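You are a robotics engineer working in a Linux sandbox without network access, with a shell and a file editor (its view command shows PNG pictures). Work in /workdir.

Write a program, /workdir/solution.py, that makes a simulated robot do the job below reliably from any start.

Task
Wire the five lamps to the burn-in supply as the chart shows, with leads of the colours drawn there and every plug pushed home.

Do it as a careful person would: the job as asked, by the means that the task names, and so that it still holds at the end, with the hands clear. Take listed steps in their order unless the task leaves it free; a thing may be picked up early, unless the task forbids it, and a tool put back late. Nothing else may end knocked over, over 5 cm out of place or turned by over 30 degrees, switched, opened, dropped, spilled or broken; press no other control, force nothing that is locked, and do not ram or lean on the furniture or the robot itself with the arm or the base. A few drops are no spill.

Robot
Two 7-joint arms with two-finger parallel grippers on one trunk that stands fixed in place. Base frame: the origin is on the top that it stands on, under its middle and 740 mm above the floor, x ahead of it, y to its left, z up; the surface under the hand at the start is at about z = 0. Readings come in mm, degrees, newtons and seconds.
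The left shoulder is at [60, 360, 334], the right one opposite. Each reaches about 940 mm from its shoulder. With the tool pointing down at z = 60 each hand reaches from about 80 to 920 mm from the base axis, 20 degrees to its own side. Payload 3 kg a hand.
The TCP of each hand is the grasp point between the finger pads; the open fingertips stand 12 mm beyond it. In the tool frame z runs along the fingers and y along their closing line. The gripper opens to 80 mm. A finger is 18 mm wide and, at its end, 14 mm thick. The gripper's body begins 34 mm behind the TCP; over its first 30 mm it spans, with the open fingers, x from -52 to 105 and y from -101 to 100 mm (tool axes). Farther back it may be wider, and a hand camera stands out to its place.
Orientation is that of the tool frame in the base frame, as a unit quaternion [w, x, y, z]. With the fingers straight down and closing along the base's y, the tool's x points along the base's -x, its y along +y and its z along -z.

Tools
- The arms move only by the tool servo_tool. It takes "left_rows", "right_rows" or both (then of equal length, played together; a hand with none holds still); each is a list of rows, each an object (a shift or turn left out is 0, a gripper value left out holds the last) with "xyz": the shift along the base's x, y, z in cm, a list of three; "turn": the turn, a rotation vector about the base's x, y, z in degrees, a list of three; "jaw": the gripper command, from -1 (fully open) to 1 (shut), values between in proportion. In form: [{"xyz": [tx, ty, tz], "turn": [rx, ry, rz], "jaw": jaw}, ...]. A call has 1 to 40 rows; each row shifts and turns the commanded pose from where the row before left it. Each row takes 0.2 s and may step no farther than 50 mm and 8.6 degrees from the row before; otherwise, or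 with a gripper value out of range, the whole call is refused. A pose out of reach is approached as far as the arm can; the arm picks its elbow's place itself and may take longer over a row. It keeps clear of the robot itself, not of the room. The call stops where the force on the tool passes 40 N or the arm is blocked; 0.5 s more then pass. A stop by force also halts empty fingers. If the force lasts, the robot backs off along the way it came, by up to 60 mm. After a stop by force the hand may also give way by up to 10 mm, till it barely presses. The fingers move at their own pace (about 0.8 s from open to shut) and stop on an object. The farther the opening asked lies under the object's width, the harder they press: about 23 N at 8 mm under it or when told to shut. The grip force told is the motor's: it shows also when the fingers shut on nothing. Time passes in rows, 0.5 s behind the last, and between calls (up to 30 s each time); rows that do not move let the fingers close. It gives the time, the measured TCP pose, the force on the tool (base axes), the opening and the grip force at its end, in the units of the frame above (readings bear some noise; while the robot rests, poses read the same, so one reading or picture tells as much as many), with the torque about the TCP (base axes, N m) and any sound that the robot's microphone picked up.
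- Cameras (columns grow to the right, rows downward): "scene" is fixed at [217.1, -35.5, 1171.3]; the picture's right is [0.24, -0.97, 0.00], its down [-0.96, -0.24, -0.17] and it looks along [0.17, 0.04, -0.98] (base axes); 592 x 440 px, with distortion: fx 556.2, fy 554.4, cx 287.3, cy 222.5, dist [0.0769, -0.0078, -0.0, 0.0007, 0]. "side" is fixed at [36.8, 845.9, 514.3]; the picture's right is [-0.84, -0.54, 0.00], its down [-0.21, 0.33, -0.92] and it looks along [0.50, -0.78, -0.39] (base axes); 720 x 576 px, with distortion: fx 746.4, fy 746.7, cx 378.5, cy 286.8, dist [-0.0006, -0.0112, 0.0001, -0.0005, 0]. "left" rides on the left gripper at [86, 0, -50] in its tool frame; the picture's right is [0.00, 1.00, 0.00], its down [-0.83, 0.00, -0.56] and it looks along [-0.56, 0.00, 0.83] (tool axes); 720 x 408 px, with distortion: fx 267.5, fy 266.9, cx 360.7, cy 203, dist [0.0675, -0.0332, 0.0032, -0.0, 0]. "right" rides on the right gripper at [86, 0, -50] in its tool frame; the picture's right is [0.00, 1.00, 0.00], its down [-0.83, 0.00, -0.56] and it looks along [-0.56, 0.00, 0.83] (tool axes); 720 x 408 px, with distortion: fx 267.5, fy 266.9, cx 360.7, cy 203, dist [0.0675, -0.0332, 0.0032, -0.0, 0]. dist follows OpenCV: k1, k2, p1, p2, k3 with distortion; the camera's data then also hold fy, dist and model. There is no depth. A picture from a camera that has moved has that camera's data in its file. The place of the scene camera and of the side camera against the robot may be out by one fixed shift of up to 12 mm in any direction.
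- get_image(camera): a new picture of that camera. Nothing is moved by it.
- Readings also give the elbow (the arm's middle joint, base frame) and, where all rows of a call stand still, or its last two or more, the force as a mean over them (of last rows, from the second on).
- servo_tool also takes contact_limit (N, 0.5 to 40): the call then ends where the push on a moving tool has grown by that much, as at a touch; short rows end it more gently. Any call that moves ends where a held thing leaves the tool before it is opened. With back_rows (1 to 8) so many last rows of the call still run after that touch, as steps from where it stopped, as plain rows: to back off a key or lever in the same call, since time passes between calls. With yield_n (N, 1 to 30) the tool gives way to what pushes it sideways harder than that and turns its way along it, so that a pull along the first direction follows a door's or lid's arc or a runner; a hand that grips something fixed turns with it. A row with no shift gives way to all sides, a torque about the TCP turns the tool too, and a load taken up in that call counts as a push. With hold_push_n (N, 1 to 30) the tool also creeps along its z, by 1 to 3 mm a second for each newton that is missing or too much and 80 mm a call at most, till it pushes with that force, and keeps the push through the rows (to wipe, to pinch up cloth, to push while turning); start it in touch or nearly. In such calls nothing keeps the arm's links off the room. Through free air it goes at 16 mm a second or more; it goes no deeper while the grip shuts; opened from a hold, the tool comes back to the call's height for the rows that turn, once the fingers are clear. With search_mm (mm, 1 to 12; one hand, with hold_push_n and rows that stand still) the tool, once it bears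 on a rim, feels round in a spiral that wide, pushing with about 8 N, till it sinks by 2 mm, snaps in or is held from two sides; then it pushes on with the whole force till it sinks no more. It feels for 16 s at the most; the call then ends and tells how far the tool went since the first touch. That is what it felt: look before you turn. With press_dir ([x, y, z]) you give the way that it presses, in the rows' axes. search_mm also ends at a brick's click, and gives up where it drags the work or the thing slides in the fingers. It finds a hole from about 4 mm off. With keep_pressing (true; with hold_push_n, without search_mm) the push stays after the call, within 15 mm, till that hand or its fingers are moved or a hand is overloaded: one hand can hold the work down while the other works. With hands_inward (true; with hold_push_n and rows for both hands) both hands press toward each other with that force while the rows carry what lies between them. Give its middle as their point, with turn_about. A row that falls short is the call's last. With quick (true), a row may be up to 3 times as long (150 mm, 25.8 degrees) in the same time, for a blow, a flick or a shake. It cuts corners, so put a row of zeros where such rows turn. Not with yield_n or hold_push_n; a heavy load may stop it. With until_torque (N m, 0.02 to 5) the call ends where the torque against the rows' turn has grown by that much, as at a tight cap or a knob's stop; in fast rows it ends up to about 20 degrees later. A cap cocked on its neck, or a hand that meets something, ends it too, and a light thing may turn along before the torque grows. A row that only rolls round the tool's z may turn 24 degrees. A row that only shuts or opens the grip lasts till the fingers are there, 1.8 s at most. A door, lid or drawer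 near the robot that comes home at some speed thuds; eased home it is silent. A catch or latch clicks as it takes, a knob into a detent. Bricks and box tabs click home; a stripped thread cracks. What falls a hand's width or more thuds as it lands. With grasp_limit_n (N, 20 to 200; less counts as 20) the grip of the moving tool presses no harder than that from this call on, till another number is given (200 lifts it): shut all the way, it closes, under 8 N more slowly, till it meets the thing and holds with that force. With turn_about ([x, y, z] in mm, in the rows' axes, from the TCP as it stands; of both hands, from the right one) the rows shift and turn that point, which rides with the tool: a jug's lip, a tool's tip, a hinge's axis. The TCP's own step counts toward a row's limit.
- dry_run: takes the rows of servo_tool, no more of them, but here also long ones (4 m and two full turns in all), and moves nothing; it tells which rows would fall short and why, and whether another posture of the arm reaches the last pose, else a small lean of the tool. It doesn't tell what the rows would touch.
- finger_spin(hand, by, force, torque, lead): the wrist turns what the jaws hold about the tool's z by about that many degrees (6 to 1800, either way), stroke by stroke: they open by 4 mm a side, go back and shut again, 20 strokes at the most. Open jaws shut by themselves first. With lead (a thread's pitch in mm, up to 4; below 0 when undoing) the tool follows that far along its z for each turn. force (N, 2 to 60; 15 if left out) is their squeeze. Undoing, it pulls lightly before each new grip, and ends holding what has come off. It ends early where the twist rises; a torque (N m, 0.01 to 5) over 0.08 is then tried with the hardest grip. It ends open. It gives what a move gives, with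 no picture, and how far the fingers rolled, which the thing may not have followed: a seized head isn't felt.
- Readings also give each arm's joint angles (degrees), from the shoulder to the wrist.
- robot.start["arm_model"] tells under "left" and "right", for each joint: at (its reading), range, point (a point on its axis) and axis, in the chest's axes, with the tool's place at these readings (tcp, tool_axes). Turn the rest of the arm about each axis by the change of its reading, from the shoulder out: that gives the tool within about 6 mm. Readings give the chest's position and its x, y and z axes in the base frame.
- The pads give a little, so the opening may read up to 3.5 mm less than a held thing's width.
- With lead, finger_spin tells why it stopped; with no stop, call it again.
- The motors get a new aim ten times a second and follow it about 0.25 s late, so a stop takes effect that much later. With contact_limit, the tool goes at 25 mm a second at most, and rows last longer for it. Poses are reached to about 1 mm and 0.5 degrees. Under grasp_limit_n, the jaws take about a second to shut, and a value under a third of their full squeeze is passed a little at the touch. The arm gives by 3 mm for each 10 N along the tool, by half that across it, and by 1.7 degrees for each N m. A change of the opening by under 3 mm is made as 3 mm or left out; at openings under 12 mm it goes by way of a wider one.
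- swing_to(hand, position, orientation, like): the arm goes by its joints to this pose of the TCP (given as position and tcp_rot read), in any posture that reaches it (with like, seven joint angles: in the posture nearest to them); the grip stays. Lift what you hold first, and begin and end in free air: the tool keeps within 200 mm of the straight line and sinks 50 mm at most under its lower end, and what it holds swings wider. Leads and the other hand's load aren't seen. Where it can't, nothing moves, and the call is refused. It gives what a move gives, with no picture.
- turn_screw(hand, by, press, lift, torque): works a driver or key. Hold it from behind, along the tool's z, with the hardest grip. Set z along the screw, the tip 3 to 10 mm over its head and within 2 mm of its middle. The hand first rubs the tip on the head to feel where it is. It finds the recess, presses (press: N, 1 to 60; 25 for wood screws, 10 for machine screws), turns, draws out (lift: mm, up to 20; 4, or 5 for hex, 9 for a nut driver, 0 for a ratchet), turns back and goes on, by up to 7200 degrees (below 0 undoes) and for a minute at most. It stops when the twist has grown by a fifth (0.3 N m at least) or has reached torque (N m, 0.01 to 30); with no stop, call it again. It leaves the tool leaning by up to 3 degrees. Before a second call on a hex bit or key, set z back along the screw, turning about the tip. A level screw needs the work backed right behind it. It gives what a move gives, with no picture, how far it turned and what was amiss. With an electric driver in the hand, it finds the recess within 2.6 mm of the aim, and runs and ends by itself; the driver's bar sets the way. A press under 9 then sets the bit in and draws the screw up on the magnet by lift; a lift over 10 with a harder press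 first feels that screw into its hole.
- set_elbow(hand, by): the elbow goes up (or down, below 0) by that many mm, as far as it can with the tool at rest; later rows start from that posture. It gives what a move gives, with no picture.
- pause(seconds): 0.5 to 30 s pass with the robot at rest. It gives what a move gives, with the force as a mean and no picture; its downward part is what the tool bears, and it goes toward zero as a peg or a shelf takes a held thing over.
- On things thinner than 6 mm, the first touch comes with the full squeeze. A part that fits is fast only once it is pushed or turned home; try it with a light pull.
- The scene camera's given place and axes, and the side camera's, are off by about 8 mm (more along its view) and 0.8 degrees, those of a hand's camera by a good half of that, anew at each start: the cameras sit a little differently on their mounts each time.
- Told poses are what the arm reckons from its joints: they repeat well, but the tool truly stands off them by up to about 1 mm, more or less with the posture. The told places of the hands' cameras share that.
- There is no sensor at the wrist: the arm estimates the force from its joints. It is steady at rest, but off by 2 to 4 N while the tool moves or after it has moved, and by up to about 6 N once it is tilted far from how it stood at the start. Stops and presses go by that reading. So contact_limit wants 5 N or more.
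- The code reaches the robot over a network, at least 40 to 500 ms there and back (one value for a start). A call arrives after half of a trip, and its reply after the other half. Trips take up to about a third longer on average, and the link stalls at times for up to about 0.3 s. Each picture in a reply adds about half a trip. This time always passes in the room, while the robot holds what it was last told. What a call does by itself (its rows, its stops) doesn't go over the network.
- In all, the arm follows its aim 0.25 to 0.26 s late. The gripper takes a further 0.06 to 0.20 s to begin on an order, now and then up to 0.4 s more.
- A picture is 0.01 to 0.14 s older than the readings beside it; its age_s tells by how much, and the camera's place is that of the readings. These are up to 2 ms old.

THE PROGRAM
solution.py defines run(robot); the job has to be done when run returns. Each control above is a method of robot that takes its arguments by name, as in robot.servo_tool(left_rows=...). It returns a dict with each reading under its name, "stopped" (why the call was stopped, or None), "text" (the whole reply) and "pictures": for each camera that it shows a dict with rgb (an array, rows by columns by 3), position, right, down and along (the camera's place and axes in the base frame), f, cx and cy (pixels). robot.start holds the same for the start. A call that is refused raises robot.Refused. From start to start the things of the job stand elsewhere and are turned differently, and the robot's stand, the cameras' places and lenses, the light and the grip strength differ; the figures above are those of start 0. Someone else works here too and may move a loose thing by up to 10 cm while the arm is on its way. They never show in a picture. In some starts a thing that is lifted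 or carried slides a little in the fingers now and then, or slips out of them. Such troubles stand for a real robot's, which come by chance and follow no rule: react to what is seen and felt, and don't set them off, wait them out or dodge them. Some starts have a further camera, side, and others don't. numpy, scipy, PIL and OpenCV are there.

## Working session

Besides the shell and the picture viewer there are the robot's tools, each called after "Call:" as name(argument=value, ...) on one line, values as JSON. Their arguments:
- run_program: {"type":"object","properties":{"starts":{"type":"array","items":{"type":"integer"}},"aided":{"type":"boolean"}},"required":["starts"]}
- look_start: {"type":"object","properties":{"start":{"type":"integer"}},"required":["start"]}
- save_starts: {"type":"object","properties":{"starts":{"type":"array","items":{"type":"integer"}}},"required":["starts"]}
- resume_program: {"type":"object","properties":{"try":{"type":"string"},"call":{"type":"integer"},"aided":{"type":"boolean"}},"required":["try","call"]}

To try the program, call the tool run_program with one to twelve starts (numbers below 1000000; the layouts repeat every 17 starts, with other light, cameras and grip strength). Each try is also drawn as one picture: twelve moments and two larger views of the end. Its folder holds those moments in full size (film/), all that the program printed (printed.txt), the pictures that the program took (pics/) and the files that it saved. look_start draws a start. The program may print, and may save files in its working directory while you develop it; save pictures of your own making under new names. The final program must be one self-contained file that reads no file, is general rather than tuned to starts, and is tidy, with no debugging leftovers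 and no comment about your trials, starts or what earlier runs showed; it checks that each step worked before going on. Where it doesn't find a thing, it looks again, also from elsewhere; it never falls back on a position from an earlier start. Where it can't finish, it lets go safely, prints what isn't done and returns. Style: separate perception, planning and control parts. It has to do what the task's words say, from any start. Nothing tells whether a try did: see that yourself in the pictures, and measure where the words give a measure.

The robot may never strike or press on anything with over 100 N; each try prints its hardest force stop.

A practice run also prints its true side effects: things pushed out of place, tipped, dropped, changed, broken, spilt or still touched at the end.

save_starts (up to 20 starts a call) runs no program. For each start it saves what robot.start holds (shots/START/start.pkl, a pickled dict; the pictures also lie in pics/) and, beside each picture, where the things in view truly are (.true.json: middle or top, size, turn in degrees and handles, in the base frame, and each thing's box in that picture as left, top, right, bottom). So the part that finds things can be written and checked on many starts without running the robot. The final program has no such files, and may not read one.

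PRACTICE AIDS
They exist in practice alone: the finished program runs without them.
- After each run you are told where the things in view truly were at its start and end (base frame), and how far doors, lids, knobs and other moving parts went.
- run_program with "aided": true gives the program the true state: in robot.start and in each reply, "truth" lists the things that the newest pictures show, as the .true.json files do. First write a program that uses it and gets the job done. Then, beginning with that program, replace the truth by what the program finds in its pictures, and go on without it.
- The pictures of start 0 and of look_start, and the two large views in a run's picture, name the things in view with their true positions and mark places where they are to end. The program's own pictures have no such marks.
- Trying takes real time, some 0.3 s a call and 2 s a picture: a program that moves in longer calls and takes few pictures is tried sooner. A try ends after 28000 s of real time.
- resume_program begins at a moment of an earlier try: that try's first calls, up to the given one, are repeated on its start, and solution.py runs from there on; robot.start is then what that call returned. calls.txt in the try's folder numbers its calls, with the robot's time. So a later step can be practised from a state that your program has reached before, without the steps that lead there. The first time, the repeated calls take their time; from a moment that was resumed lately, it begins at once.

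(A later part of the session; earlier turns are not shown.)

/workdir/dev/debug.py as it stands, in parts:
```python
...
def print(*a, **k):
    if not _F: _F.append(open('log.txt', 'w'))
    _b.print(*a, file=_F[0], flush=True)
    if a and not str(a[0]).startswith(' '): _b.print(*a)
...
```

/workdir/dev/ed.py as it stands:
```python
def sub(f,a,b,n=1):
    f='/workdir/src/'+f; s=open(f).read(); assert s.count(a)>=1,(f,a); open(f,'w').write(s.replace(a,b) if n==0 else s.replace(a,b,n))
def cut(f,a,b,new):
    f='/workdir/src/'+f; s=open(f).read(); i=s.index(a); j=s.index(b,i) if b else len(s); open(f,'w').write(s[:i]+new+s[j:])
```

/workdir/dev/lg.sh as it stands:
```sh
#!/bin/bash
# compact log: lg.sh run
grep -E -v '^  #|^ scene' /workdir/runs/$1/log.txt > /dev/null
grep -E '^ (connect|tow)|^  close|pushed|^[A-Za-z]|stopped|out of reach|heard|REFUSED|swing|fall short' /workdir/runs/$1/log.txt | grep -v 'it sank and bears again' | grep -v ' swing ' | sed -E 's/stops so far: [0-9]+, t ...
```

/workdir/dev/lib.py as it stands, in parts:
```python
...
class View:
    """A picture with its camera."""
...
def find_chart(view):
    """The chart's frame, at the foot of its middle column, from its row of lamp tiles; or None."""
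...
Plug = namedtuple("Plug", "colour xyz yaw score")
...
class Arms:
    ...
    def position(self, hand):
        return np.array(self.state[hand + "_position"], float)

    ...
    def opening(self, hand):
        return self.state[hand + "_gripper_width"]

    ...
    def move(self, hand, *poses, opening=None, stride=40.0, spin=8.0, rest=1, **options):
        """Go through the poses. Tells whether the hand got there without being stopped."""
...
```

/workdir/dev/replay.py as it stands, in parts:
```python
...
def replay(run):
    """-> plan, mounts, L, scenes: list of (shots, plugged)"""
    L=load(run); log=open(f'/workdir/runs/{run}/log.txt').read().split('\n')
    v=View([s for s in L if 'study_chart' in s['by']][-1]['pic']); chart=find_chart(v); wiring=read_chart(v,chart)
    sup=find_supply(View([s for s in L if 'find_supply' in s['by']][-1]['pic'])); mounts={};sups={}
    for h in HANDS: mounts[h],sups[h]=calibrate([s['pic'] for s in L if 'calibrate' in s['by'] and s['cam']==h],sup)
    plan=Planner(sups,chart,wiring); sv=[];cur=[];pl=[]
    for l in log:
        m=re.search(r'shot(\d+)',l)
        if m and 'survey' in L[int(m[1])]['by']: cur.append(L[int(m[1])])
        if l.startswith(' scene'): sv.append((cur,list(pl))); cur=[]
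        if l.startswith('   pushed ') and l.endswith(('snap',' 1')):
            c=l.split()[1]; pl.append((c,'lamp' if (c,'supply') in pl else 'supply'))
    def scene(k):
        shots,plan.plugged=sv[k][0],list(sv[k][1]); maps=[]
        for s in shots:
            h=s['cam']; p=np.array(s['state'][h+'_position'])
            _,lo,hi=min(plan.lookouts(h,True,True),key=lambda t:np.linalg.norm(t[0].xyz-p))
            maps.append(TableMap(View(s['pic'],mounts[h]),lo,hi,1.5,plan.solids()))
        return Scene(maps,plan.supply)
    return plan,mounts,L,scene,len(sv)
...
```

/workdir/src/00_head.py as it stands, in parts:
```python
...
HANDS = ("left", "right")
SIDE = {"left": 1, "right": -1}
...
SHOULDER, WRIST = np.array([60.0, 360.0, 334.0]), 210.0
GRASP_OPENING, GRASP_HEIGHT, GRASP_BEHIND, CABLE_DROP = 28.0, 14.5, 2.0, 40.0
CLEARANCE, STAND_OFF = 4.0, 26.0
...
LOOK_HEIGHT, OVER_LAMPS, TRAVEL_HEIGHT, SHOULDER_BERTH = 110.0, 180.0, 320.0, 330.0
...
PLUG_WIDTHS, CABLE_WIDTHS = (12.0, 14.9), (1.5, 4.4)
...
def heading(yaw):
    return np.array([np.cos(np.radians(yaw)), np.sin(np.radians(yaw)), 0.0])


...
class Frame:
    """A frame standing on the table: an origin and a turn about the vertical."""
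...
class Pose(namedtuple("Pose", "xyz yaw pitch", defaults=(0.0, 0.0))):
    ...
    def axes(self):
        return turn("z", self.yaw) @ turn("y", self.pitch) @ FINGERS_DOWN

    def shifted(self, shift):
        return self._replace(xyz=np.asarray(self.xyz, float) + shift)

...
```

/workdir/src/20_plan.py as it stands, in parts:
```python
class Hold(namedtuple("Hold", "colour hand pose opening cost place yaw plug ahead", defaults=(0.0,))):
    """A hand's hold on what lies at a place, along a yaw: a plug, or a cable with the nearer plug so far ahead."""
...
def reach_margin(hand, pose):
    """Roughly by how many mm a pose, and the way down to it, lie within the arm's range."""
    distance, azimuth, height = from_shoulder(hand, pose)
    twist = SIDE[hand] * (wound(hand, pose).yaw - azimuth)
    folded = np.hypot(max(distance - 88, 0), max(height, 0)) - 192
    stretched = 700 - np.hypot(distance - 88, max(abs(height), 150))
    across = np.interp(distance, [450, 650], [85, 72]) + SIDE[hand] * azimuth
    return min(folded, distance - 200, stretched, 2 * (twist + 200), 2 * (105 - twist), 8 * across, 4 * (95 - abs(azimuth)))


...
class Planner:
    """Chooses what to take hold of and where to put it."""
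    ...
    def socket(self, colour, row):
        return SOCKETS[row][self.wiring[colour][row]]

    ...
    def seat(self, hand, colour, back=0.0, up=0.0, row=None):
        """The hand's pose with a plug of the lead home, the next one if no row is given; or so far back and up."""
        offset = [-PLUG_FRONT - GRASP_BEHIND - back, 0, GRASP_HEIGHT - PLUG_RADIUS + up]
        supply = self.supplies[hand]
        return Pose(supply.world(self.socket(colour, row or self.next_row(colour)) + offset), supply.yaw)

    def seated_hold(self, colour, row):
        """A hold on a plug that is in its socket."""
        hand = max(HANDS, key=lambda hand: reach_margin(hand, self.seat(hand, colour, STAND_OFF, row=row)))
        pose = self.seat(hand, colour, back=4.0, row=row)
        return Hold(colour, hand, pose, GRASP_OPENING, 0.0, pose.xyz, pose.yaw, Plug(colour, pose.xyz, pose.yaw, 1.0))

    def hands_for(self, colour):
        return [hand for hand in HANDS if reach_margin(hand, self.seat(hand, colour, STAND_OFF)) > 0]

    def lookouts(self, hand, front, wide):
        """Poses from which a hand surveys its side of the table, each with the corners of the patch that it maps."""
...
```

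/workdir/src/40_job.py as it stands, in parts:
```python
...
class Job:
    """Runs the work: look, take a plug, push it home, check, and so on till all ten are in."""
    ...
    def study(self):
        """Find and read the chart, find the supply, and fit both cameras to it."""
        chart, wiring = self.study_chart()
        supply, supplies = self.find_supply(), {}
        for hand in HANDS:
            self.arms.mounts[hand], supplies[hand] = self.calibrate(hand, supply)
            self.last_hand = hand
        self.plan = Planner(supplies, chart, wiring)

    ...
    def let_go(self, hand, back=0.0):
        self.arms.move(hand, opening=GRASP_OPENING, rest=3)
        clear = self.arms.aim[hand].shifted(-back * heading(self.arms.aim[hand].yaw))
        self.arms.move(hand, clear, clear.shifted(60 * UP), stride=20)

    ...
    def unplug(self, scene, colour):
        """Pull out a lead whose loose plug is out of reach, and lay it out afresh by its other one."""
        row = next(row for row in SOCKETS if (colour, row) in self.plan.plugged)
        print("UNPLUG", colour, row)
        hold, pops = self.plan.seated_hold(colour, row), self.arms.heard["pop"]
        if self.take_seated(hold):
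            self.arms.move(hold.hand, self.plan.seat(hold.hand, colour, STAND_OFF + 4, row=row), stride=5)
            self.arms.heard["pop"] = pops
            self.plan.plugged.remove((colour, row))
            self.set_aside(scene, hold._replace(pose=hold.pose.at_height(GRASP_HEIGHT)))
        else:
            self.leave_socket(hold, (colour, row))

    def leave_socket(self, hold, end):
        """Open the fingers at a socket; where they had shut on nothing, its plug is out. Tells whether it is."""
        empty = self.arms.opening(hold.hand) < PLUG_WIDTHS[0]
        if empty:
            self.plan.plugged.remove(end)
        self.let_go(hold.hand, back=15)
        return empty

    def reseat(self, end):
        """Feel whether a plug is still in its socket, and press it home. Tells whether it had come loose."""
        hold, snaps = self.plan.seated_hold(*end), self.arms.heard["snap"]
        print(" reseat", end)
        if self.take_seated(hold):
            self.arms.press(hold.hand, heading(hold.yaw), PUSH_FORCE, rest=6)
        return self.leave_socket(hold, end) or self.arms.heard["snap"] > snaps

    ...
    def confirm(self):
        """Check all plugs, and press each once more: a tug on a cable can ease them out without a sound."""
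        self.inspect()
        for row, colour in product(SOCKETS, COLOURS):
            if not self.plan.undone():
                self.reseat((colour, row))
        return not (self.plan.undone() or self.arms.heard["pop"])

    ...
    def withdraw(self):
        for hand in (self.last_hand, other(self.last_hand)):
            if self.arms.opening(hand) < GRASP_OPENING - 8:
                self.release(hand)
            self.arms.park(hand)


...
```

```bash
cd /workdir; dev/lg.sh 018_start28 170 | grep -v "^ close '" | head -40; echo; dev/lg.sh 018_start26 230 | grep -v "^ close '" | head -60
```

```text
 connect 'orange', 'right', ([ 482.9, -353.5, 14.5]), yaw=-32.2), cost=1.1, yaw=-32.2) supply [ 431.2 -488.7 7. ]
 pushed orange right [ 1.7 -0.3 1.7] 1
 connect 'black', 'left', ([445. , 275.3, 14.5]), yaw=36.5), cost=0.5, yaw=36.5) supply [172.6 94.6 7. ]
 pushed black left [-1. -1.1 1.3] 1
 connect 'orange', 'right', ([ 399. , -478.9, 14.5]), yaw=-58.0), cost=0.5, yaw=-58.0) lamp None
 pushed orange right [ 1.3 -0.6 0.7] 1
 connect 'green', 'right', ([ 413.5, -372.7, 14.5]), yaw=-38.0), cost=0.4, yaw=-38.0) supply [294.3 290.7 7. ]
 pushed green right [ 1.4 -0.4 -0.4] 1
 tow 'green', 'right', ([246.5, 220.2, 14.5]), yaw=95.7), opening=36.0, cost=2.5, yaw=71.7) ([349.7, 265.3, 7. ]), yaw=65.9)
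 tow 'green', 'right', ([357.2, 260.5, 14.5]), yaw=75.3), opening=32.0, cost=1.1, yaw=63.3) ([349.7, 265.3, 7. ]), yaw=65.9)
 tow 'green', 'right', ([350.1, 262. , 14.5]), yaw=65.7), cost=0.3, yaw=65.7) ([349.7, 265.3, 7. ]), yaw=65.9)
 tow 'green', 'right', ([350. , 263. , 14.5]), yaw=66.0), cost=0.3, yaw=66.0) ([349.7, 265.3, 7. ]), yaw=65.9)
 tow 'green', 'right', ([350.5, 263. , 14.5]), yaw=65.9), cost=0.3, yaw=65.9) ([349.7, 265.3, 7. ]), yaw=65.9)
 tow 'green', 'right', ([350.1, 262.8, 14.5]), yaw=65.9), cost=0.3, yaw=65.9) ([349.7, 265.3, 7. ]), yaw=65.9)
 tow 'green', 'right', ([350.9, 262.9, 14.5]), yaw=65.8), cost=0.3, yaw=65.8) ([349.7, 265.3, 7. ]), yaw=65.9)
 tow 'green', 'right', ([350.4, 263.5, 14.5]), yaw=65.9), cost=0.3, yaw=65.9) ([349.7, 265.3, 7. ]), yaw=65.9)
 tow 'green', 'right', ([350.2, 263.3, 14.5]), yaw=65.7), cost=0.3, yaw=65.7) ([349.7, 265.3, 7. ]), yaw=65.9)
 tow 'green', 'right', ([351.2, 263.1, 14.5]), yaw=65.9), cost=0.3, yaw=65.9) ([349.7, 265.3, 7. ]), yaw=65.9)
 tow 'green', 'right', ([350.4, 262.7, 14.5]), yaw=65.2), cost=0.3, yaw=65.2) ([349.7, 265.3, 7. ]), yaw=65.9)
 tow 'green', 'right', ([350.6, 263.5, 14.5]), yaw=65.3), cost=0.3, yaw=65.3) ([349.7, 265.3, 7. ]), yaw=65.9)
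 tow 'green', 'right', ([351. , 263. , 14.5]), yaw=65.6), cost=0.4, yaw=65.6) ([349.7, 265.3, 7. ]), yaw=65.9)
 tow 'green', 'right', ([350.6, 262.7, 14.5]), yaw=65.1), cost=0.3, yaw=65.1) ([349.7, 265.3, 7. ]), yaw=65.9)
 tow 'green', 'right', ([350.8, 263.5, 14.5]), yaw=65.2), cost=0.3, yaw=65.2) ([349.7, 265.3, 7. ]), yaw=65.9)
 tow 'green', 'right', ([350.7, 263.3, 14.5]), yaw=65.0), cost=0.3, yaw=65.0) ([349.7, 265.3, 7. ]), yaw=65.9)
 tow 'green', 'right', ([350.6, 263.4, 14.5]), yaw=65.8), cost=0.3, yaw=65.8) ([349.7, 265.3, 7. ]), yaw=65.9)
 tow 'green', 'right', ([350.1, 262.8, 14.5]), yaw=65.2), cost=0.4, yaw=65.2) ([349.7, 265.3, 7. ]), yaw=65.9)
 tow 'green', 'right', ([350.1, 263.7, 14.5]), yaw=65.6), cost=0.3, yaw=65.6) ([349.7, 265.3, 7. ]), yaw=65.9)
 tow 'green', 'right', ([349.9, 263.3, 14.5]), yaw=65.6), cost=0.3, yaw=65.6) ([349.7, 265.3, 7. ]), yaw=65.9)
 tow 'green', 'right', ([350.7, 264. , 14.5]), yaw=65.7), cost=0.3, yaw=65.7) ([349.7, 265.3, 7. ]), yaw=65.9)
 tow 'green', 'right', ([350.8, 264. , 14.5]), yaw=65.5), cost=0.3, yaw=65.5) ([349.7, 265.3, 7. ]), yaw=65.9)
 tow 'green', 'right', ([350.5, 263.1, 14.5]), yaw=65.3), cost=0.3, yaw=65.3) ([349.7, 265.3, 7. ]), yaw=65.9)
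 tow 'green', 'right', ([351.3, 262.5, 14.5]), yaw=65.5), cost=0.3, yaw=65.5) ([349.7, 265.3, 7. ]), yaw=65.9)
 tow 'green', 'right', ([350.1, 264.2, 14.5]), yaw=65.7), cost=0.3, yaw=65.7) ([349.7, 265.3, 7. ]), yaw=65.9)
 tow 'green', 'right', ([351. , 263.3, 14.5]), yaw=65.8), cost=0.3, yaw=65.8) ([349.7, 265.3, 7. ]), yaw=65.9)
 tow 'green', 'right', ([349.4, 262.5, 14.5]), yaw=66.0), cost=0.3, yaw=66.0) ([349.7, 265.3, 7. ]), yaw=65.9)
 tow 'green', 'right', ([349.6, 263.4, 14.5]), yaw=65.1), cost=0.3, yaw=65.1) ([349.7, 265.3, 7. ]), yaw=65.9)
 tow 'green', 'right', ([350.2, 263.4, 14.5]), yaw=65.6), cost=0.3, yaw=65.6) ([349.7, 265.3, 7. ]), yaw=65.9)
 tow 'green', 'right', ([350.1, 264.1, 14.5]), yaw=65.8), cost=0.3, yaw=65.8) ([349.7, 265.3, 7. ]), yaw=65.9)
 tow 'green', 'right', ([350.8, 263. , 14.5]), yaw=65.6), cost=0.3, yaw=65.6) ([349.7, 265.3, 7. ]), yaw=65.9)
 tow 'green', 'right', ([350.2, 262.8, 14.5]), yaw=65.9), cost=0.3, yaw=65.9) ([349.7, 265.3, 7. ]), yaw=65.9)

 connect 'blue', 'left', ([368.6, 189.6, 14.5]), yaw=2.7), cost=0.3, yaw=2.7) supply [192.9 187.3 7. ]
 pushed blue left [0.3 0.7 0.8] 1
 tow 'red', 'left', ([347., 138., 13.]), yaw=-206.4), cost=2.0, yaw=513.5, ahead=-79.0) ([450., 200., 7.]), yaw=30)
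 #63 servo l t=187 p=[349.3, 139.1, 12.3] w=28.1 j=[22, 21, 6, 156, -40, 3, -139] stopped in row 7 (left hand): the force on the tool changed by as much as was asked; the commanded pose now lies on the row's line, as far along as 
 connect 'red', 'left', ([447.8, 188.6, 14.5]), yaw=16.5), cost=0.9, yaw=16.5) supply [437.1 230.4 7. ]
 pushed again 0
 pushed again -7
 #92 servo l t=330 p=[316.2, -19.7, 45.3] w=12.9 j=[-60, -38, 132, 142, 64, 15, 16] heard: snap
 pushed again -14
 pushed red left [ 2.6 0.8 -2.2] 1
 connect 'red', 'left', ([409.9, 216. , 14.5]), yaw=52.2), cost=0.4, yaw=52.2) lamp None
 pushed red left [0.3 0.4 1.3] 1
 connect 'blue', 'right', ([160.8, 150.4, 14.5]), yaw=94.2), cost=1.1, yaw=94.2) lamp None
 pushed blue right [ 2.6 -0.9 0.5] 1
 connect 'green', 'right', ([ 540.3, -506.1, 14.5]), yaw=21.5), cost=0.3, yaw=21.5) supply [233. 184.5 7. ]
 pushed green right [ 1.4 -0.7 0.8] 1
 connect 'black', 'left', ([361.8, 312.2, 14.5]), yaw=7.8), cost=0.8, yaw=7.8) supply [121.9 -45.4 7. ]
 #182 servo l t=687 p=[268.6, -191.2, 145.3] w=12.9 j=[-50, -46, 114, 115, 53, 55, 36] left hand out of reach, approached as far as the arm can: row 33 (row 33: the arm would meet the other arm; short by 12.0 mm and 0.0 degrees)
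FAILED carry black supply
 #185 servo l t=719 p=[363.6, 312.1, 15.3] w=12.9 j=[-111, -26, 140, 158, 86, 16, -47] stopped in row 8 (left hand): the force on the tool changed by as much as was asked; the commanded pose now lies on the row's line, as far alon
 connect 'black', 'left', ([154. , 30.4, 14.5]), yaw=-138.4), opening=32.0, cost=2.0, yaw=-126.4) supply [203.9 113.2 7. ]
 pushed black left [ 1. 0.4 -0.8] 1
 connect 'black', 'right', ([199.1, 90.2, 14.5]), yaw=78.8), cost=3.3, yaw=78.8) lamp None
 pushed again 0
 #235 servo r t=900 p=[395.2, -149.5, 104.8] w=12.9 j=[-59, -25, 105, 156, 58, 23, -7] heard: snap
 pushed again -7
 pushed black right [ 1.8 -0.6 -0.7] 1
 tow 'orange', 'right', ([ 441.7, -489.4, 14.5]), yaw=8.0), cost=0.5, yaw=8.0) ([450., 200., 7.]), yaw=30)
 connect 'orange', 'left', ([450. , 196.1, 14.5]), yaw=29.0), cost=0.7, yaw=29.0) supply [125.2 -42.5 7. ]
 #275 servo l t=1103 p=[269.9, -246.7, 143.0] w=14.1 j=[-93, -31, 163, 106, 12, 45, 64] left hand out of reach, approached as far as the arm can: row 36 (row 36: the arm would meet the other arm; short by 19.0 mm and 0.0 degrees)
FAILED carry orange supply
 connect 'orange', 'left', ([452.2, 195.5, 14.5]), yaw=30.2), cost=3.8, yaw=30.2) supply [125.2 -42.5 7. ]
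 #297 servo l t=1224 p=[268.5, -242.8, 149.7] w=14.1 j=[-89, -30, 158, 107, 16, 46, 61] left hand out of reach, approached as far as the arm can: row 36 (row 36: the arm would meet the other arm; short by 29.0 mm and 0.0 degrees)
FAILED carry orange supply
 tow 'orange', 'left', ([391.2, 171.2, 13. ]), yaw=6.8), cost=1.6, yaw=6.8, ahead=61.0) ([400., 300., 7.]), yaw=30)
 #316 servo l t=1299 p=[391.7, 170.7, 12.6] w=27.8 j=[-90, -34, 135, 148, 75, 24, -15] stopped in row 8 (left hand): the force on the tool changed by as much as was asked; the commanded pose now lies on the row's line, as far alon
 connect 'orange', 'left', ([383.8, 295.2, 14.5]), yaw=93.0), cost=1.5, yaw=93.0) supply [125.2 -42.5 7. ]
 #338 servo l t=1436 p=[269.3, -240.9, 150.4] w=13.3 j=[-88, -30, 157, 107, 16, 46, 60] left hand out of reach, approached as far as the arm can: row 36 (row 36: the arm would meet the other arm; short by 30.0 mm and 0.0 degrees)
FAILED carry orange supply
 tow 'orange', 'left', ([382.9, 234.2, 13. ]), yaw=-115.0), cost=1.6, yaw=244.9, ahead=-61.0) ([400., 300., 7.]), yaw=30)
 #357 servo l t=1516 p=[383.1, 234.5, 12.4] w=27.8 j=[2, 21, 7, 157, -52, 3, -55] stopped in row 7 (left hand): the force on the tool changed by as much as was asked; the commanded pose now lies on the row's line, as far along as 
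 #360 servo l t=1561 p=[347.2, 270.0, 72.5] w=1.9 j=[-75, -3, 100, 172, 25, 9, -150] left hand out of reach, approached as far as the arm can: row 31 (row 31: joint 4 at its end (1 is at the shoulder); short by 16.0 mm and 0.0 deg
FAILED lay orange
 connect 'orange', 'left', ([398.7, 277.8, 14.5]), yaw=66.9), cost=1.1, yaw=66.9) supply [125.2 -42.5 7. ]
 #380 servo l t=1653 p=[247.9, -202.0, 193.1] w=14.1 j=[-45, -45, 108, 114, 50, 61, 40] left hand out of reach, approached as far as the arm can: row 34 (row 34: the arm would meet the other arm; short by 30.0 mm and 0.0 degrees)
FAILED carry orange supply
 #383 servo l t=1686 p=[400.5, 278.6, 15.7] w=14.1 j=[-91, -41, 124, 152, 87, 33, 21] stopped in row 8 (left hand): the force on the tool changed by as much as was asked; the commanded pose now lies on the row's line, as far along
 tow 'orange', 'left', ([372.1, 218.6, 13. ]), yaw=53.5), cost=1.6, yaw=53.5, ahead=61.0) ([400., 300., 7.]), yaw=30)
 #400 servo l t=1733 p=[372.4, 219.1, 12.2] w=28.5 j=[-74, -48, 120, 153, 92, 40, 17] stopped in row 7 (left hand): the force on the tool changed by as much as was asked; the commanded pose now lies on the row's line, as far along
 tow 'orange', 'left', ([359.5, 237.5, 13. ]), yaw=-156.5), cost=1.6, yaw=203.4, ahead=-49.0) ([400., 300., 7.]), yaw=30)
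 #419 servo l t=1821 p=[360.5, 237.7, 12.3] w=28.1 j=[13, 19, -2, 161, -49, -1, -98] stopped in row 4 (left hand): the force on the tool changed by as much as was asked; the commanded pose now lies on the row's line, as far along 
 tow 'orange', 'left', ([359.6, 223.7, 13. ]), yaw=24.3), cost=1.6, yaw=24.3, ahead=67.0) ([400., 300., 7.]), yaw=30)
 #438 servo l t=1913 p=[357.8, 225.0, 12.6] w=27.8 j=[-80, -38, 126, 155, 90, 30, -22] stopped in row 5 (left hand): the force on the tool changed by as much as was asked; the commanded pose now lies on the row's line, as far alon
 connect 'orange', 'left', ([357.6, 296.7, 14.5]), yaw=-15.7), cost=1.0, yaw=-15.7) supply [232.7 54.5 7. ]
 #460 servo l t=2042 p=[302.2, -197.2, 168.4] w=12.9 j=[-52, -52, 109, 110, 56, 63, 33] left hand out of reach, approached as far as the arm can: row 32 (row 32: the arm would meet the other arm; short by 30.0 mm and 0.0 degrees)
FAILED carry orange supply
 tow 'orange', 'right', ([314.7, 323.5, 13. ]), yaw=204.2), cost=2.0, yaw=204.2, ahead=-49.0) ([400., 250., 7.]), yaw=30)
 #480 servo r t=2122 p=[317.4, 320.5, 12.6] w=27.8 j=[40, 68, 41, 75, -48, 55, -118] stopped in row 6 (right hand): the force on the tool changed by as much as was asked; the commanded pose now lies on the row's line, as far along
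 connect 'orange', 'left', ([352.8, 211.1, 14.5]), yaw=70.2), opening=32.0, cost=2.4, yaw=82.2) supply [125.2 -42.5 7. ]
 #502 servo l t=2266 p=[266.9, -240.2, 150.5] w=12.9 j=[-85, -30, 154, 108, 18, 46, 60] left hand out of reach, approached as far as the arm can: row 33 (row 33: the arm would meet the other arm; short by 30.0 mm and 0.0 degrees)
```

```bash
cd /workdir; cat dev/x_hook.py; for s in 18 20 21 22 23 24 25 27; do echo "== $s"; grep -B1 -m1 "^inspect" runs/018_start$s/log.txt | cut -c1-100;  awk '/^inspect/{f=1} f' runs/018_start$s/log.txt | grep -A7 "reseat.*supply" | grep -E "reseat|#" | awk '/reseat/{printf "%s ",$2; n=0; next} {n++; if(n==3||n==4||n==5) {match($0,/p=\[[^]]*\] F=\[[^]]*\] w=[0-9.]*/); printf "%s%s | ", substr($0,RSTART,RLENGTH), (/pop/?" POP":"")} if(n==5) print ""}' | head -5; done
```

```text
def run(robot):
    arms = Arms(robot); hand = min(HANDS, key=arms.opening); ims = []
    def snap():
        ims.append(cv2.resize(robot.get_image(camera=hand)["pictures"][hand]["rgb"][::-1, ::-1], None, fx=.66, fy=.66))
    p = arms.aim[hand]
    arms.move(hand, p.at_height(55), contact_limit=8); snap()
    arms.move(hand, opening=28, rest=3); snap()
    arms.move(hand, p.at_height(150), stride=20); snap()
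    cv2.imwrite("hook.png", np.hstack(ims)[..., ::-1])
== 18
  #301 image right shot78
inspect 0 [1.0, 0.98, 1.0, 1.0, 1.0, 1.0, 1.0, 1.0, 1.0, 0.52]
('red', p=[362.1, 78.0, 64.6] F=[-1.2, -1.8, -0.2] w=28.2 | p=[362.5, 78.8, 51.6] F=[-2.2, -1.7, 2.3] w=28.2 | p=[362.0, 78.4, 47.0] F=[-2.3, -2.0, 3.8] w=28.2 | 
('orange', p=[360.9, -180.3, 55.5] F=[-2.5, -0.5, 8.1] w=28.2 | p=[361.1, -180.7, 51.0] F=[-4.3, 0.7, 10.4] w=28.2 | p=[361.7, -179.0, 53.7] F=[-4.7, 3.0, 6.3] w=15.0 POP | 
('green', p=[359.4, -52.2, 112.8] F=[0.3, 1.8, 1.0] w=28.2 | p=[359.9, -51.2, 65.8] F=[0.7, 1.2, 0.8] w=28.2 | p=[359.9, -52.4, 53.3] F=[-0.4, 1.5, 2.2] w=28.2 | 
('blue', p=[360.7, 13.9, 112.6] F=[-1.0, -2.2, 0.2] w=27.8 | p=[361.3, 13.6, 65.5] F=[-2.0, -0.5, 1.4] w=27.8 | p=[361.1, 13.3, 52.9] F=[-2.0, -0.7, 1.0] w=27.8 | 
('black', p=[361.1, -115.1, 52.2] F=[-1.9, -2.2, 1.6] w=27.8 | p=[360.8, -114.9, 47.6] F=[-1.2, -2.4, 3.0] w=27.8 | p=[360.6, -115.1, 47.6] F=[-1.6, -2.5, 2.4] w=13.0 | 
== 20
  #321 image right shot82
inspect 0 [1.0, 0.41, 1.0, 0.86, 1.0, 1.0, 1.0, 1.0, 1.0, 1.0]
('red', p=[360.8, 79.7, 64.3] F=[0.0, 1.2, 1.4] w=27.6 | p=[360.4, 80.4, 51.3] F=[-0.2, -0.1, 1.1] w=27.6 | p=[360.6, 80.2, 47.3] F=[0.1, 0.2, 1.9] w=27.6 | 
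('orange', p=[361.4, -181.9, 54.3] F=[0.4, -1.0, 7.1] w=27.6 | p=[361.3, -182.0, 50.0] F=[0.4, -1.0, 8.4] w=27.6 | p=[361.7, -180.4, 48.8] F=[-0.6, 3.6, 6.3] w=12.6 | 
('green', p=[361.1, -49.1, 112.6] F=[-2.0, 0.8, 1.3] w=28.3 | p=[361.7, -48.8, 64.9] F=[-0.4, 0.8, -0.2] w=28.3 | p=[361.5, -48.5, 52.7] F=[1.1, -0.6, 2.2] w=28.3 | 
('blue', p=[361.3, 15.2, 111.8] F=[1.5, -0.2, 1.3] w=27.6 | p=[361.8, 15.1, 65.2] F=[1.7, -0.9, -0.1] w=27.6 | p=[361.9, 15.0, 52.8] F=[0.8, -0.6, 0.3] w=27.6 | 
('black', p=[362.2, -114.2, 112.3] F=[-1.1, 0.5, 1.5] w=28.0 | p=[362.8, -114.9, 65.3] F=[1.5, 0.8, 1.7] w=28.0 | p=[362.4, -114.8, 52.2] F=[-0.1, 0.8, 2.6] w=28.0 | 
== 21
  #301 image right shot78
inspect 0 [1.0, 0.57, 1.0, 1.0, 1.0, 1.0, 0.43, 1.0, 1.0, 1.0]
('red', p=[359.6, 79.5, 64.1] F=[2.5, -1.6, 2.5] w=28.3 | p=[359.4, 79.5, 51.5] F=[1.8, -0.7, 2.2] w=28.3 | p=[359.7, 79.3, 46.9] F=[1.8, -1.2, 3.3] w=28.3 | 
('orange', p=[361.0, -179.7, 56.0] F=[0.5, 0.7, 9.1] w=28.3 | p=[360.9, -179.8, 52.2] F=[0.9, 1.3, 13.9] w=28.0 | p=[361.8, -179.4, 52.2] F=[0.4, 3.8, 11.3] w=14.0 | 
('green', p=[358.8, -49.6, 112.8] F=[0.6, 0.5, 0.7] w=28.3 | p=[358.1, -49.7, 65.8] F=[-0.4, 0.3, -0.7] w=28.3 | p=[358.1, -49.8, 52.2] F=[0.2, -0.4, 0.6] w=28.3 | 
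('blue', p=[359.0, 15.2, 111.9] F=[0.3, -0.8, 1.1] w=27.6 | p=[360.1, 15.1, 65.1] F=[1.5, -0.2, 2.5] w=27.6 | p=[359.3, 16.0, 52.4] F=[2.0, 0.3, 2.2] w=27.6 | 
('black', p=[360.1, -117.4, 57.8] F=[2.8, 0.3, 4.8] w=28.3 | p=[360.6, -117.0, 56.0] F=[2.5, -1.3, 4.6] w=28.3 | p=[360.1, -116.6, 56.7] F=[2.0, -1.6, 3.4] w=28.3 | 
== 22
  #287 image left shot74
inspect 0 [1.0, 1.0, 1.0, 1.0, 1.0, 0.99, 0.62, 0.56, 1.0, 1.0]
('red', p=[310.8, 81.5, 110.8] F=[-0.6, 1.4, 0.6] w=28.3 | p=[310.7, 81.2, 64.4] F=[-1.3, 1.6, 1.6] w=28.3 | p=[311.1, 81.1, 51.4] F=[-1.6, 1.6, 2.5] w=28.3 | 
('orange', p=[318.7, -174.2, 208.4] F=[0.1, -1.9, 0.7] w=28.6 | p=[310.4, -180.2, 111.0] F=[-0.3, -1.7, -0.1] w=28.6 | p=[310.2, -180.1, 63.9] F=[0.6, -1.2, 0.3] w=28.6 | 
('green', p=[308.8, -49.7, 112.9] F=[-2.7, 1.5, 1.6] w=28.1 | p=[308.0, -49.6, 65.6] F=[-1.3, 1.7, 1.0] w=28.1 | p=[308.2, -49.1, 52.7] F=[-1.5, 2.1, 0.6] w=28.1 | 
('blue', p=[309.1, 15.3, 112.6] F=[1.1, -1.1, 0.7] w=28.1 | p=[309.7, 15.5, 65.2] F=[-0.1, -2.3, -0.4] w=28.1 | p=[309.7, 15.7, 52.8] F=[-0.1, -0.7, 0.6] w=28.1 | 
('black', p=[309.7, -115.9, 53.0] F=[1.3, -2.2, 0.4] w=28.1 | p=[309.5, -116.0, 48.7] F=[1.3, -0.7, 1.5] w=28.1 | p=[309.4, -115.6, 49.0] F=[-0.1, 1.2, 1.0] w=12.9 | 
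== 23
  #263 image left shot70
inspect 0 [1.0, 1.0, 0.82, 0.69, 1.0, 1.0, 1.0, 1.0, 1.0, 1.0]
('red', p=[360.1, 79.5, 52.3] F=[0.9, 0.4, 2.1] w=28.3 | p=[360.4, 79.1, 48.2] F=[-1.1, -1.0, 2.6] w=28.3 | p=[360.3, 79.5, 47.7] F=[-1.1, 1.3, 3.3] w=13.2 | 
('orange', p=[362.2, -180.5, 57.4] F=[-0.2, 1.8, 3.7] w=28.5 | p=[361.6, -180.0, 55.4] F=[-0.4, 0.8, 3.8] w=28.3 | p=[361.5, -179.8, 55.9] F=[-0.5, 0.9, 3.0] w=28.3 | 
('black', p=[360.1, -115.3, 52.4] F=[0.1, 1.2, -0.3] w=28.1 | p=[360.9, -114.5, 47.3] F=[1.2, 0.5, 0.2] w=28.1 | p=[360.7, -114.6, 47.3] F=[0.4, 0.3, -0.3] w=13.0 | 
('green', p=[361.3, -50.3, 52.8] F=[-0.3, 1.0, 1.7] w=28.1 | p=[362.0, -49.8, 48.8] F=[-0.6, 0.6, 2.5] w=28.1 | p=[361.3, -49.2, 48.5] F=[-1.1, 1.5, 2.8] w=14.2 | 
('red', p=[359.8, 79.3, 111.5] F=[0.3, -0.7, -0.6] w=27.8 | p=[359.8, 78.7, 64.6] F=[0.5, 0.8, -0.1] w=27.8 | p=[360.5, 78.8, 51.5] F=[0.8, -0.5, 0.6] w=27.8 | 
== 24
  #305 image left shot78
inspect 0 [1.0, 1.0, 1.0, 1.0, 1.0, 0.81, 0.88, 0.52, 1.0, 1.0]
('red', p=[360.6, 81.1, 52.4] F=[1.8, -1.1, 1.1] w=27.5 | p=[361.0, 80.7, 48.6] F=[0.0, -1.2, 3.0] w=27.5 | p=[360.9, 80.1, 48.2] F=[0.4, -2.4, 4.3] w=13.1 | 
('orange', p=[358.9, -179.9, 53.3] F=[1.2, 0.6, 2.0] w=28.2 | p=[359.2, -180.1, 49.3] F=[1.1, -0.6, 3.6] w=28.2 | p=[358.4, -181.1, 49.0] F=[-2.4, -4.0, 3.4] w=14.1 | 
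('green', p=[359.0, -50.3, 112.0] F=[-0.4, -0.1, 1.6] w=27.5 | p=[358.9, -50.2, 65.4] F=[0.0, 0.3, 1.5] w=27.5 | p=[358.5, -50.1, 52.6] F=[-0.1, -0.1, 1.4] w=27.5 | 
('blue', p=[361.0, 15.7, 111.9] F=[0.2, -0.6, -0.9] w=28.2 | p=[361.1, 15.3, 64.9] F=[0.4, -0.6, -2.2] w=28.2 | p=[361.0, 15.8, 52.4] F=[1.6, -1.3, 2.3] w=28.2 | 
('black', p=[359.3, -114.2, 52.2] F=[1.2, -1.7, 0.7] w=28.2 | p=[359.6, -114.1, 47.9] F=[-0.1, -1.2, 2.5] w=28.2 | p=[359.2, -114.6, 48.3] F=[-0.9, -1.6, 3.5] w=13.1 | 
== 25
  #284 image right shot74
inspect 0 [1.0, 1.0, 1.0, 1.0, 0.85, 0.97, 0.64, 1.0, 1.0, 1.0]
('red', p=[358.2, 82.2, 65.2] F=[0.7, 0.2, 0.7] w=28.1 | p=[358.4, 82.2, 52.3] F=[-0.3, 0.3, 1.7] w=28.1 | p=[358.5, 82.0, 47.6] F=[0.5, 0.8, 2.4] w=28.1 | 
('orange', p=[359.8, -177.7, 53.7] F=[2.5, 2.1, 3.9] w=28.2 | p=[360.6, -177.2, 52.1] F=[0.8, 1.5, 4.1] w=28.2 | p=[361.0, -177.1, 52.7] F=[-0.2, -0.8, 2.5] w=28.1 | 
('blue', p=[359.3, 17.2, 111.8] F=[0.0, -0.7, 0.5] w=27.8 | p=[359.7, 16.9, 65.4] F=[-0.8, -1.1, 1.3] w=27.8 | p=[359.6, 16.6, 52.5] F=[0.2, 1.1, 2.8] w=27.8 | 
('red', p=[359.5, 82.4, 52.3] F=[0.5, 0.6, 1.7] w=27.9 | p=[359.6, 82.0, 47.7] F=[0.7, 0.6, 3.3] w=27.9 | p=[359.2, 80.3, 48.5] F=[-0.8, -3.9, 4.1] w=13.0 | 
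('black', p=[360.0, -114.4, 112.9] F=[0.6, 0.4, -1.1] w=27.8 | p=[360.1, -114.0, 65.6] F=[0.9, 1.2, -1.2] w=27.8 | p=[359.8, -114.7, 52.6] F=[1.3, 1.5, -1.1] w=27.8 | 
== 27
  #288 image left shot74
inspect 0 [1.0, 0.41, 1.0, 1.0, 1.0, 0.69, 1.0, 1.0, 1.0, 1.0]
('red', p=[360.7, 79.2, 55.0] F=[3.3, -3.5, 5.6] w=28.4 | p=[361.4, 78.3, 53.4] F=[2.2, -1.7, 4.7] w=28.5 | p=[360.9, 78.7, 53.9] F=[2.1, -2.4, 3.7] w=28.1 | 
('black', p=[359.7, -115.0, 52.9] F=[0.8, -1.3, -0.2] w=28.6 | p=[360.2, -115.3, 47.6] F=[0.8, -1.0, 1.6] w=28.6 | p=[360.0, -115.5, 48.1] F=[-0.1, -2.2, 1.3] w=13.1 | 
('red', p=[360.3, 81.0, 111.7] F=[0.5, -3.1, 0.7] w=28.1 | p=[360.7, 80.3, 65.1] F=[1.0, -1.6, -0.5] w=28.1 | p=[360.4, 80.4, 52.1] F=[-0.5, -1.7, 0.1] w=28.1 | 
('orange', p=[359.5, -180.1, 52.1] F=[1.1, -2.3, 0.7] w=28.2 | p=[359.9, -180.5, 48.2] F=[0.6, -1.1, 1.7] w=28.2 | p=[359.6, -181.5, 48.1] F=[0.8, -4.0, 1.3] w=13.1 | 
('green', p=[360.3, -51.3, 52.9] F=[-2.1, 0.4, -0.4] w=27.9 | p=[360.6, -51.1, 48.9] F=[-2.9, 0.0, 1.4] w=27.9 | p=[360.1, -50.3, 48.1] F=[-3.3, 3.1, 0.8] w=14.3 | 
```

```bash
cd /workdir; cat > dev/mkres.py <<'EOF'
# mkres.py RUN:CALL ... -> x_state.py : resumed(robot) gives a Job as it stood at that call
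from replay import *; import sys
out={}
for a in sys.argv[1:]:
    run,call=a.split(':'); call=int(call); plan,m,L,scene,n=replay(run)
    v=View([s for s in L if 'study_chart' in s['by']][-1]['pic']); ch=find_chart(v); pl=[]; clock=None
    for l in open(f'/workdir/runs/{run}/log.txt'):
        k=re.match(r'  #(\d+)',l)
        if k and int(k[1])>call: break
        t=re.search(r' t=(\d+)',l)
        if t: clock=int(t[1])
        if l.startswith('   pushed ') and l.strip().endswith(' 1'):
            c=l.split()[1]; pl.append((c,'lamp' if (c,'supply') in pl else 'supply'))
    f=lambda F:(float(F.origin[0]),float(F.origin[1]),float(F.yaw))
    out[clock]=({h:m[h].tolist() for h in HANDS},{h:f(plan.supplies[h]) for h in HANDS},f(ch),plan.wiring,pl)
open('x_state.py','w').write(f'''

_STATES = {out!r}
def resumed(robot):
    mounts, sups, chart, wiring, plugged = _STATES[min(_STATES, key=lambda t: abs(t - robot.start["clock"]))]
    job = Job(robot)
    job.arms.mounts = {{h: np.array(m) for h, m in mounts.items()}}
    job.plan = Planner({{h: Frame(*s) for h, s in sups.items()}}, Frame(*chart), wiring)
    job.plan.plugged = list(plugged)
    job.last_hand = min(HANDS, key=lambda h: abs(job.arms.position(h)[1]))
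    return job
''')
print(list(out))
EOF
cat > dev/x_confirm.py <<'EOF'

def run(robot):
    job = resumed(robot)
    print(job.confirm())
    job.withdraw()
EOF
cat > /tmp/e3.py <<'EOF'
exec(open('/workdir/dev/ed.py').read())
cut('20_plan.py','    def seated_hold','    def hands_for','''    def seated_hold(self, colour, row):
        """A hold on a plug that is in its socket. Under a lamp's plug the hand leans back, clear of that one's cable."""
        column = self.wiring[colour][row]
        covered = row == "supply" and any(end == "lamp" and self.wiring[lead][end] == column for lead, end in self.plugged)
        poses = {hand: self.seat(hand, colour, 4.0 + 2 * covered, row=row)._replace(pitch=-20.0 * covered) for hand in HANDS}
        hand = max(HANDS, key=lambda hand: reach_margin(hand, poses[hand].shifted(-STAND_OFF * self.supply.axes[:, 0])))
        pose = poses[hand]
        return Hold(colour, hand, pose, GRASP_OPENING, 0.0, pose.xyz, pose.yaw, Plug(colour, pose.xyz, pose.yaw, 1.0))

''')
sub('20_plan.py','''    return min(folded, distance - 200,''','''    berth = np.linalg.norm((pose.xyz - SHOULDER * [1, -SIDE[hand], 1])[:2]) - np.interp(pose.xyz[2], [100, 260], [270, SHOULDER_BERTH - 10])
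    return min(folded, berth, distance - 200,''')
sub('40_job.py',"self.arms.move(hold.hand, self.plan.seat(hold.hand, colour, STAND_OFF + 4, row=row), stride=5)","self.arms.move(hold.hand, hold.pose.shifted(-STAND_OFF * heading(hold.yaw)), stride=5)")
cut('40_job.py','    def leave_socket','    def reseat','''    def leave_socket(self, hold, end):
        """Open the fingers at a socket; where they had got down and shut on nothing, its plug is out. Tells whether it is."""
        down = self.arms.position(hold.hand)[2] < hold.pose.xyz[2] + 3
        empty = down and self.arms.opening(hold.hand) < PLUG_WIDTHS[0]
        if empty:
            self.plan.plugged.remove(end)
        self.let_go(hold.hand, back=15)
        return empty

''')
EOF
python3 /tmp/e3.py; dev/build.sh; cd dev; python3 mkres.py 018_start18:301 018_start21:301 018_start23:263 018_start25:284 018_start27:288 018_start20:321; cd ..; dev/build.sh dev/x_state.py dev/x_confirm.py dev/debug.py; sed -n 299,303p runs/018_start18/calls.txt | cut -c1-100; grep -c . runs/018_start18/calls.txt
```

```text
[980, 1092, 991, 936, 1034, 1073]
299 977.2 s servo_tool
300 979.7 s servo_tool
301 979.8 s get_image
302 984.3 s swing_to
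303 992.1 s servo_tool
656
```

Call:
resume_program(try="018_start18", call=300, aided=true)

```text
start 18: the program ran to its end; ended at 1215 s after 97 calls; force stops 0; side effects: none; picture: runs/019_start18/film.png
truly, at the start (base frame, mm): red lead middle [338.0, 140.0, 3.0]; red plug middle [441.0, 202.0, 7.0], turned -70.0 degrees; red plug middle [457.0, 160.0, 7.0], turned -70.0 degrees; blue lead middle [284.0, 329.0, 3.0]; blue plug middle [402.0, 310.0, 7.0], turned -110.0 degrees; blue plug middle [387.0, 268.0, 7.0], turned -110.0 degrees; green lead middle [449.0, -272.0, 3.0]; green plug middle [572.0, -262.0, 7.0], turned -109.0 degrees; green plug middle [557.0, -304.0, 7.0], turned -109.0 degrees; black lead middle [310.0, 426.0, 3.0]; black plug middle [430.0, 439.0, 7.0], turned -94.0 degrees; black plug middle [427.0, 395.0, 7.0], turned -94.0 degrees; orange lead middle [311.0, -394.0, 3.0]; orange plug middle [431.0, -396.0, 7.0], turned -101.0 degrees; orange plug middle [423.0, -439.0, 7.0], turned -101.0 degrees; wiring chart middle [670.0, 254.0, 133.0], turned -79.0 degrees
truly, at the end (base frame, mm): red lead middle [339.0, 11.0, 40.0]; red plug middle [446.0, 15.0, 98.0], turned -89.0 degrees; red plug middle [366.0, 80.0, 40.0], turned -90.0 degrees; blue lead middle [311.0, 79.0, 37.0]; blue plug middle [446.0, 80.0, 98.0], turned -89.0 degrees; blue plug middle [366.0, 15.0, 40.0], turned -90.0 degrees; green lead middle [321.0, -149.0, 50.0]; green plug middle [446.0, -180.0, 98.0], turned 91.0 degrees; green plug middle [366.0, -50.0, 40.0], turned -89.0 degrees; black lead middle [319.0, -41.0, 35.0]; black plug middle [366.0, -115.0, 40.0], turned -90.0 degrees; black plug middle [446.0, -50.0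, 98.0], turned 90.0 degrees; orange lead middle [349.0, -191.0, 39.0]; orange plug middle [364.0, -180.0, 39.0], turned -93.0 degrees; orange plug middle [445.0, -115.0, 97.0], turned 84.0 degrees
inspect 0 [1.0, 0.98, 1.0, 1.0, 1.0, 0.92, 1.0, 1.0, 1.0, 0.47]
True
real time 142 cpu 2
```

Call:
resume_program(try="018_start21", call=300, aided=true)

```text
start 21: the program ran to its end; ended at 1324 s after 97 calls; force stops 0; side effects: none; picture: runs/020_start21/film.png
truly, at the start (base frame, mm): red lead middle [217.0, 60.0, 3.0]; red plug middle [327.0, 107.0, 7.0], turned -77.0 degrees; red plug middle [337.0, 64.0, 7.0], turned -77.0 degrees; blue lead middle [410.0, 280.0, 3.0]; blue plug middle [524.0, 318.0, 7.0], turned -82.0 degrees; blue plug middle [530.0, 274.0, 7.0], turned -82.0 degrees; green lead middle [373.0, -334.0, 4.0]; green plug middle [472.0, -268.0, 7.0], turned -60.0 degrees; green plug middle [489.0, -303.0, 7.0], turned -68.0 degrees; black lead middle [398.0, 497.0, 3.0]; black plug middle [510.0, 452.0, 7.0], turned -123.0 degrees; black plug middle [486.0, 415.0, 7.0], turned -123.0 degrees; orange lead middle [318.0, -392.0, 4.0]; orange plug middle [440.0, -396.0, 7.0], turned -99.0 degrees; orange plug middle [427.0, -443.0, 7.0], turned -105.0 degrees; wiring chart middle [701.0, 306.0, 133.0], turned -86.0 degrees
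truly, at the end (base frame, mm): red lead middle [325.0, 6.0, 38.0]; red plug middle [446.0, 15.0, 98.0], turned -90.0 degrees; red plug middle [366.0, 80.0, 40.0], turned -90.0 degrees; blue lead middle [312.0, 81.0, 37.0]; blue plug middle [446.0, 80.0, 98.0], turned 88.0 degrees; blue plug middle [366.0, 15.0, 40.0], turned -90.0 degrees; green lead middle [323.0, -79.0, 67.0]; green plug middle [445.0, -180.0, 97.0], turned -91.0 degrees; green plug middle [366.0, -50.0, 40.0], turned -91.0 degrees; black lead middle [311.0, -45.0, 56.0]; black plug middle [365.0, -115.0, 39.0], turned -89.0 degrees; black plug middle [446.0, -50.0, 98.0], turned 90.0 degrees; orange lead middle [351.0, -193.0, 37.0]; orange plug middle [445.0, -115.0, 97.0], turned -91.0 degrees; orange plug middle [365.0, -179.0, 39.0], turned 87.0 degrees
inspect 0 [1.0, 0.54, 1.0, 1.0, 1.0, 1.0, 0.56, 1.0, 1.0, 1.0]
True
real time 132 cpu 3
```

Call:
resume_program(try="018_start27", call=287, aided=true)

```text
start 27: the program ran to its end; ended at 1317 s after 108 calls; force stops 0; side effects: none; picture: runs/021_start27/film.png
truly, at the start (base frame, mm): red lead middle [407.0, 241.0, 3.0]; red plug middle [520.0, 290.0, 7.0], turned -87.0 degrees; red plug middle [522.0, 246.0, 7.0], turned -87.0 degrees; blue lead middle [280.0, 275.0, 4.0]; blue plug middle [387.0, 329.0, 7.0], turned -70.0 degrees; blue plug middle [400.0, 288.0, 7.0], turned -74.0 degrees; green lead middle [463.0, -309.0, 3.0]; green plug middle [582.0, -328.0, 7.0], turned -110.0 degrees; green plug middle [567.0, -370.0, 7.0], turned -110.0 degrees; black lead middle [340.0, 352.0, 3.0]; black plug middle [433.0, 428.0, 7.0], turned -61.0 degrees; black plug middle [455.0, 390.0, 7.0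], turned -61.0 degrees; orange lead middle [374.0, -275.0, 4.0]; orange plug middle [491.0, -314.0, 7.0], turned -128.0 degrees; orange plug middle [464.0, -348.0, 7.0], turned -128.0 degrees; wiring chart middle [692.0, 317.0, 133.0], turned -96.0 degrees
truly, at the end (base frame, mm): red lead middle [346.0, 92.0, 38.0]; red plug middle [446.0, 15.0, 98.0], turned 90.0 degrees; red plug middle [365.0, 80.0, 39.0], turned -89.0 degrees; blue lead middle [325.0, 88.0, 43.0]; blue plug middle [366.0, 15.0, 40.0], turned -91.0 degrees; blue plug middle [446.0, 80.0, 98.0], turned 68.0 degrees; green lead middle [318.0, -142.0, 52.0]; green plug middle [446.0, -180.0, 98.0], turned 111.0 degrees; green plug middle [366.0, -50.0, 40.0], turned -89.0 degrees; black lead middle [323.0, -48.0, 30.0]; black plug middle [366.0, -115.0, 40.0], turned -90.0 degrees; black plug middle [446.0, -50.0, 98.0], turned 90.0 degrees; orange lead middle [305.0, -125.0, 38.0]; orange plug middle [445.0, -115.0, 97.0], turned -179.0 degrees; orange plug middle [366.0, -180.0, 40.0], turned -90.0 degrees
inspect 0 [0.99, 0.39, 1.0, 1.0, 1.0, 0.6, 1.0, 1.0, 1.0, 1.0]
True
real time 105 cpu 2
```

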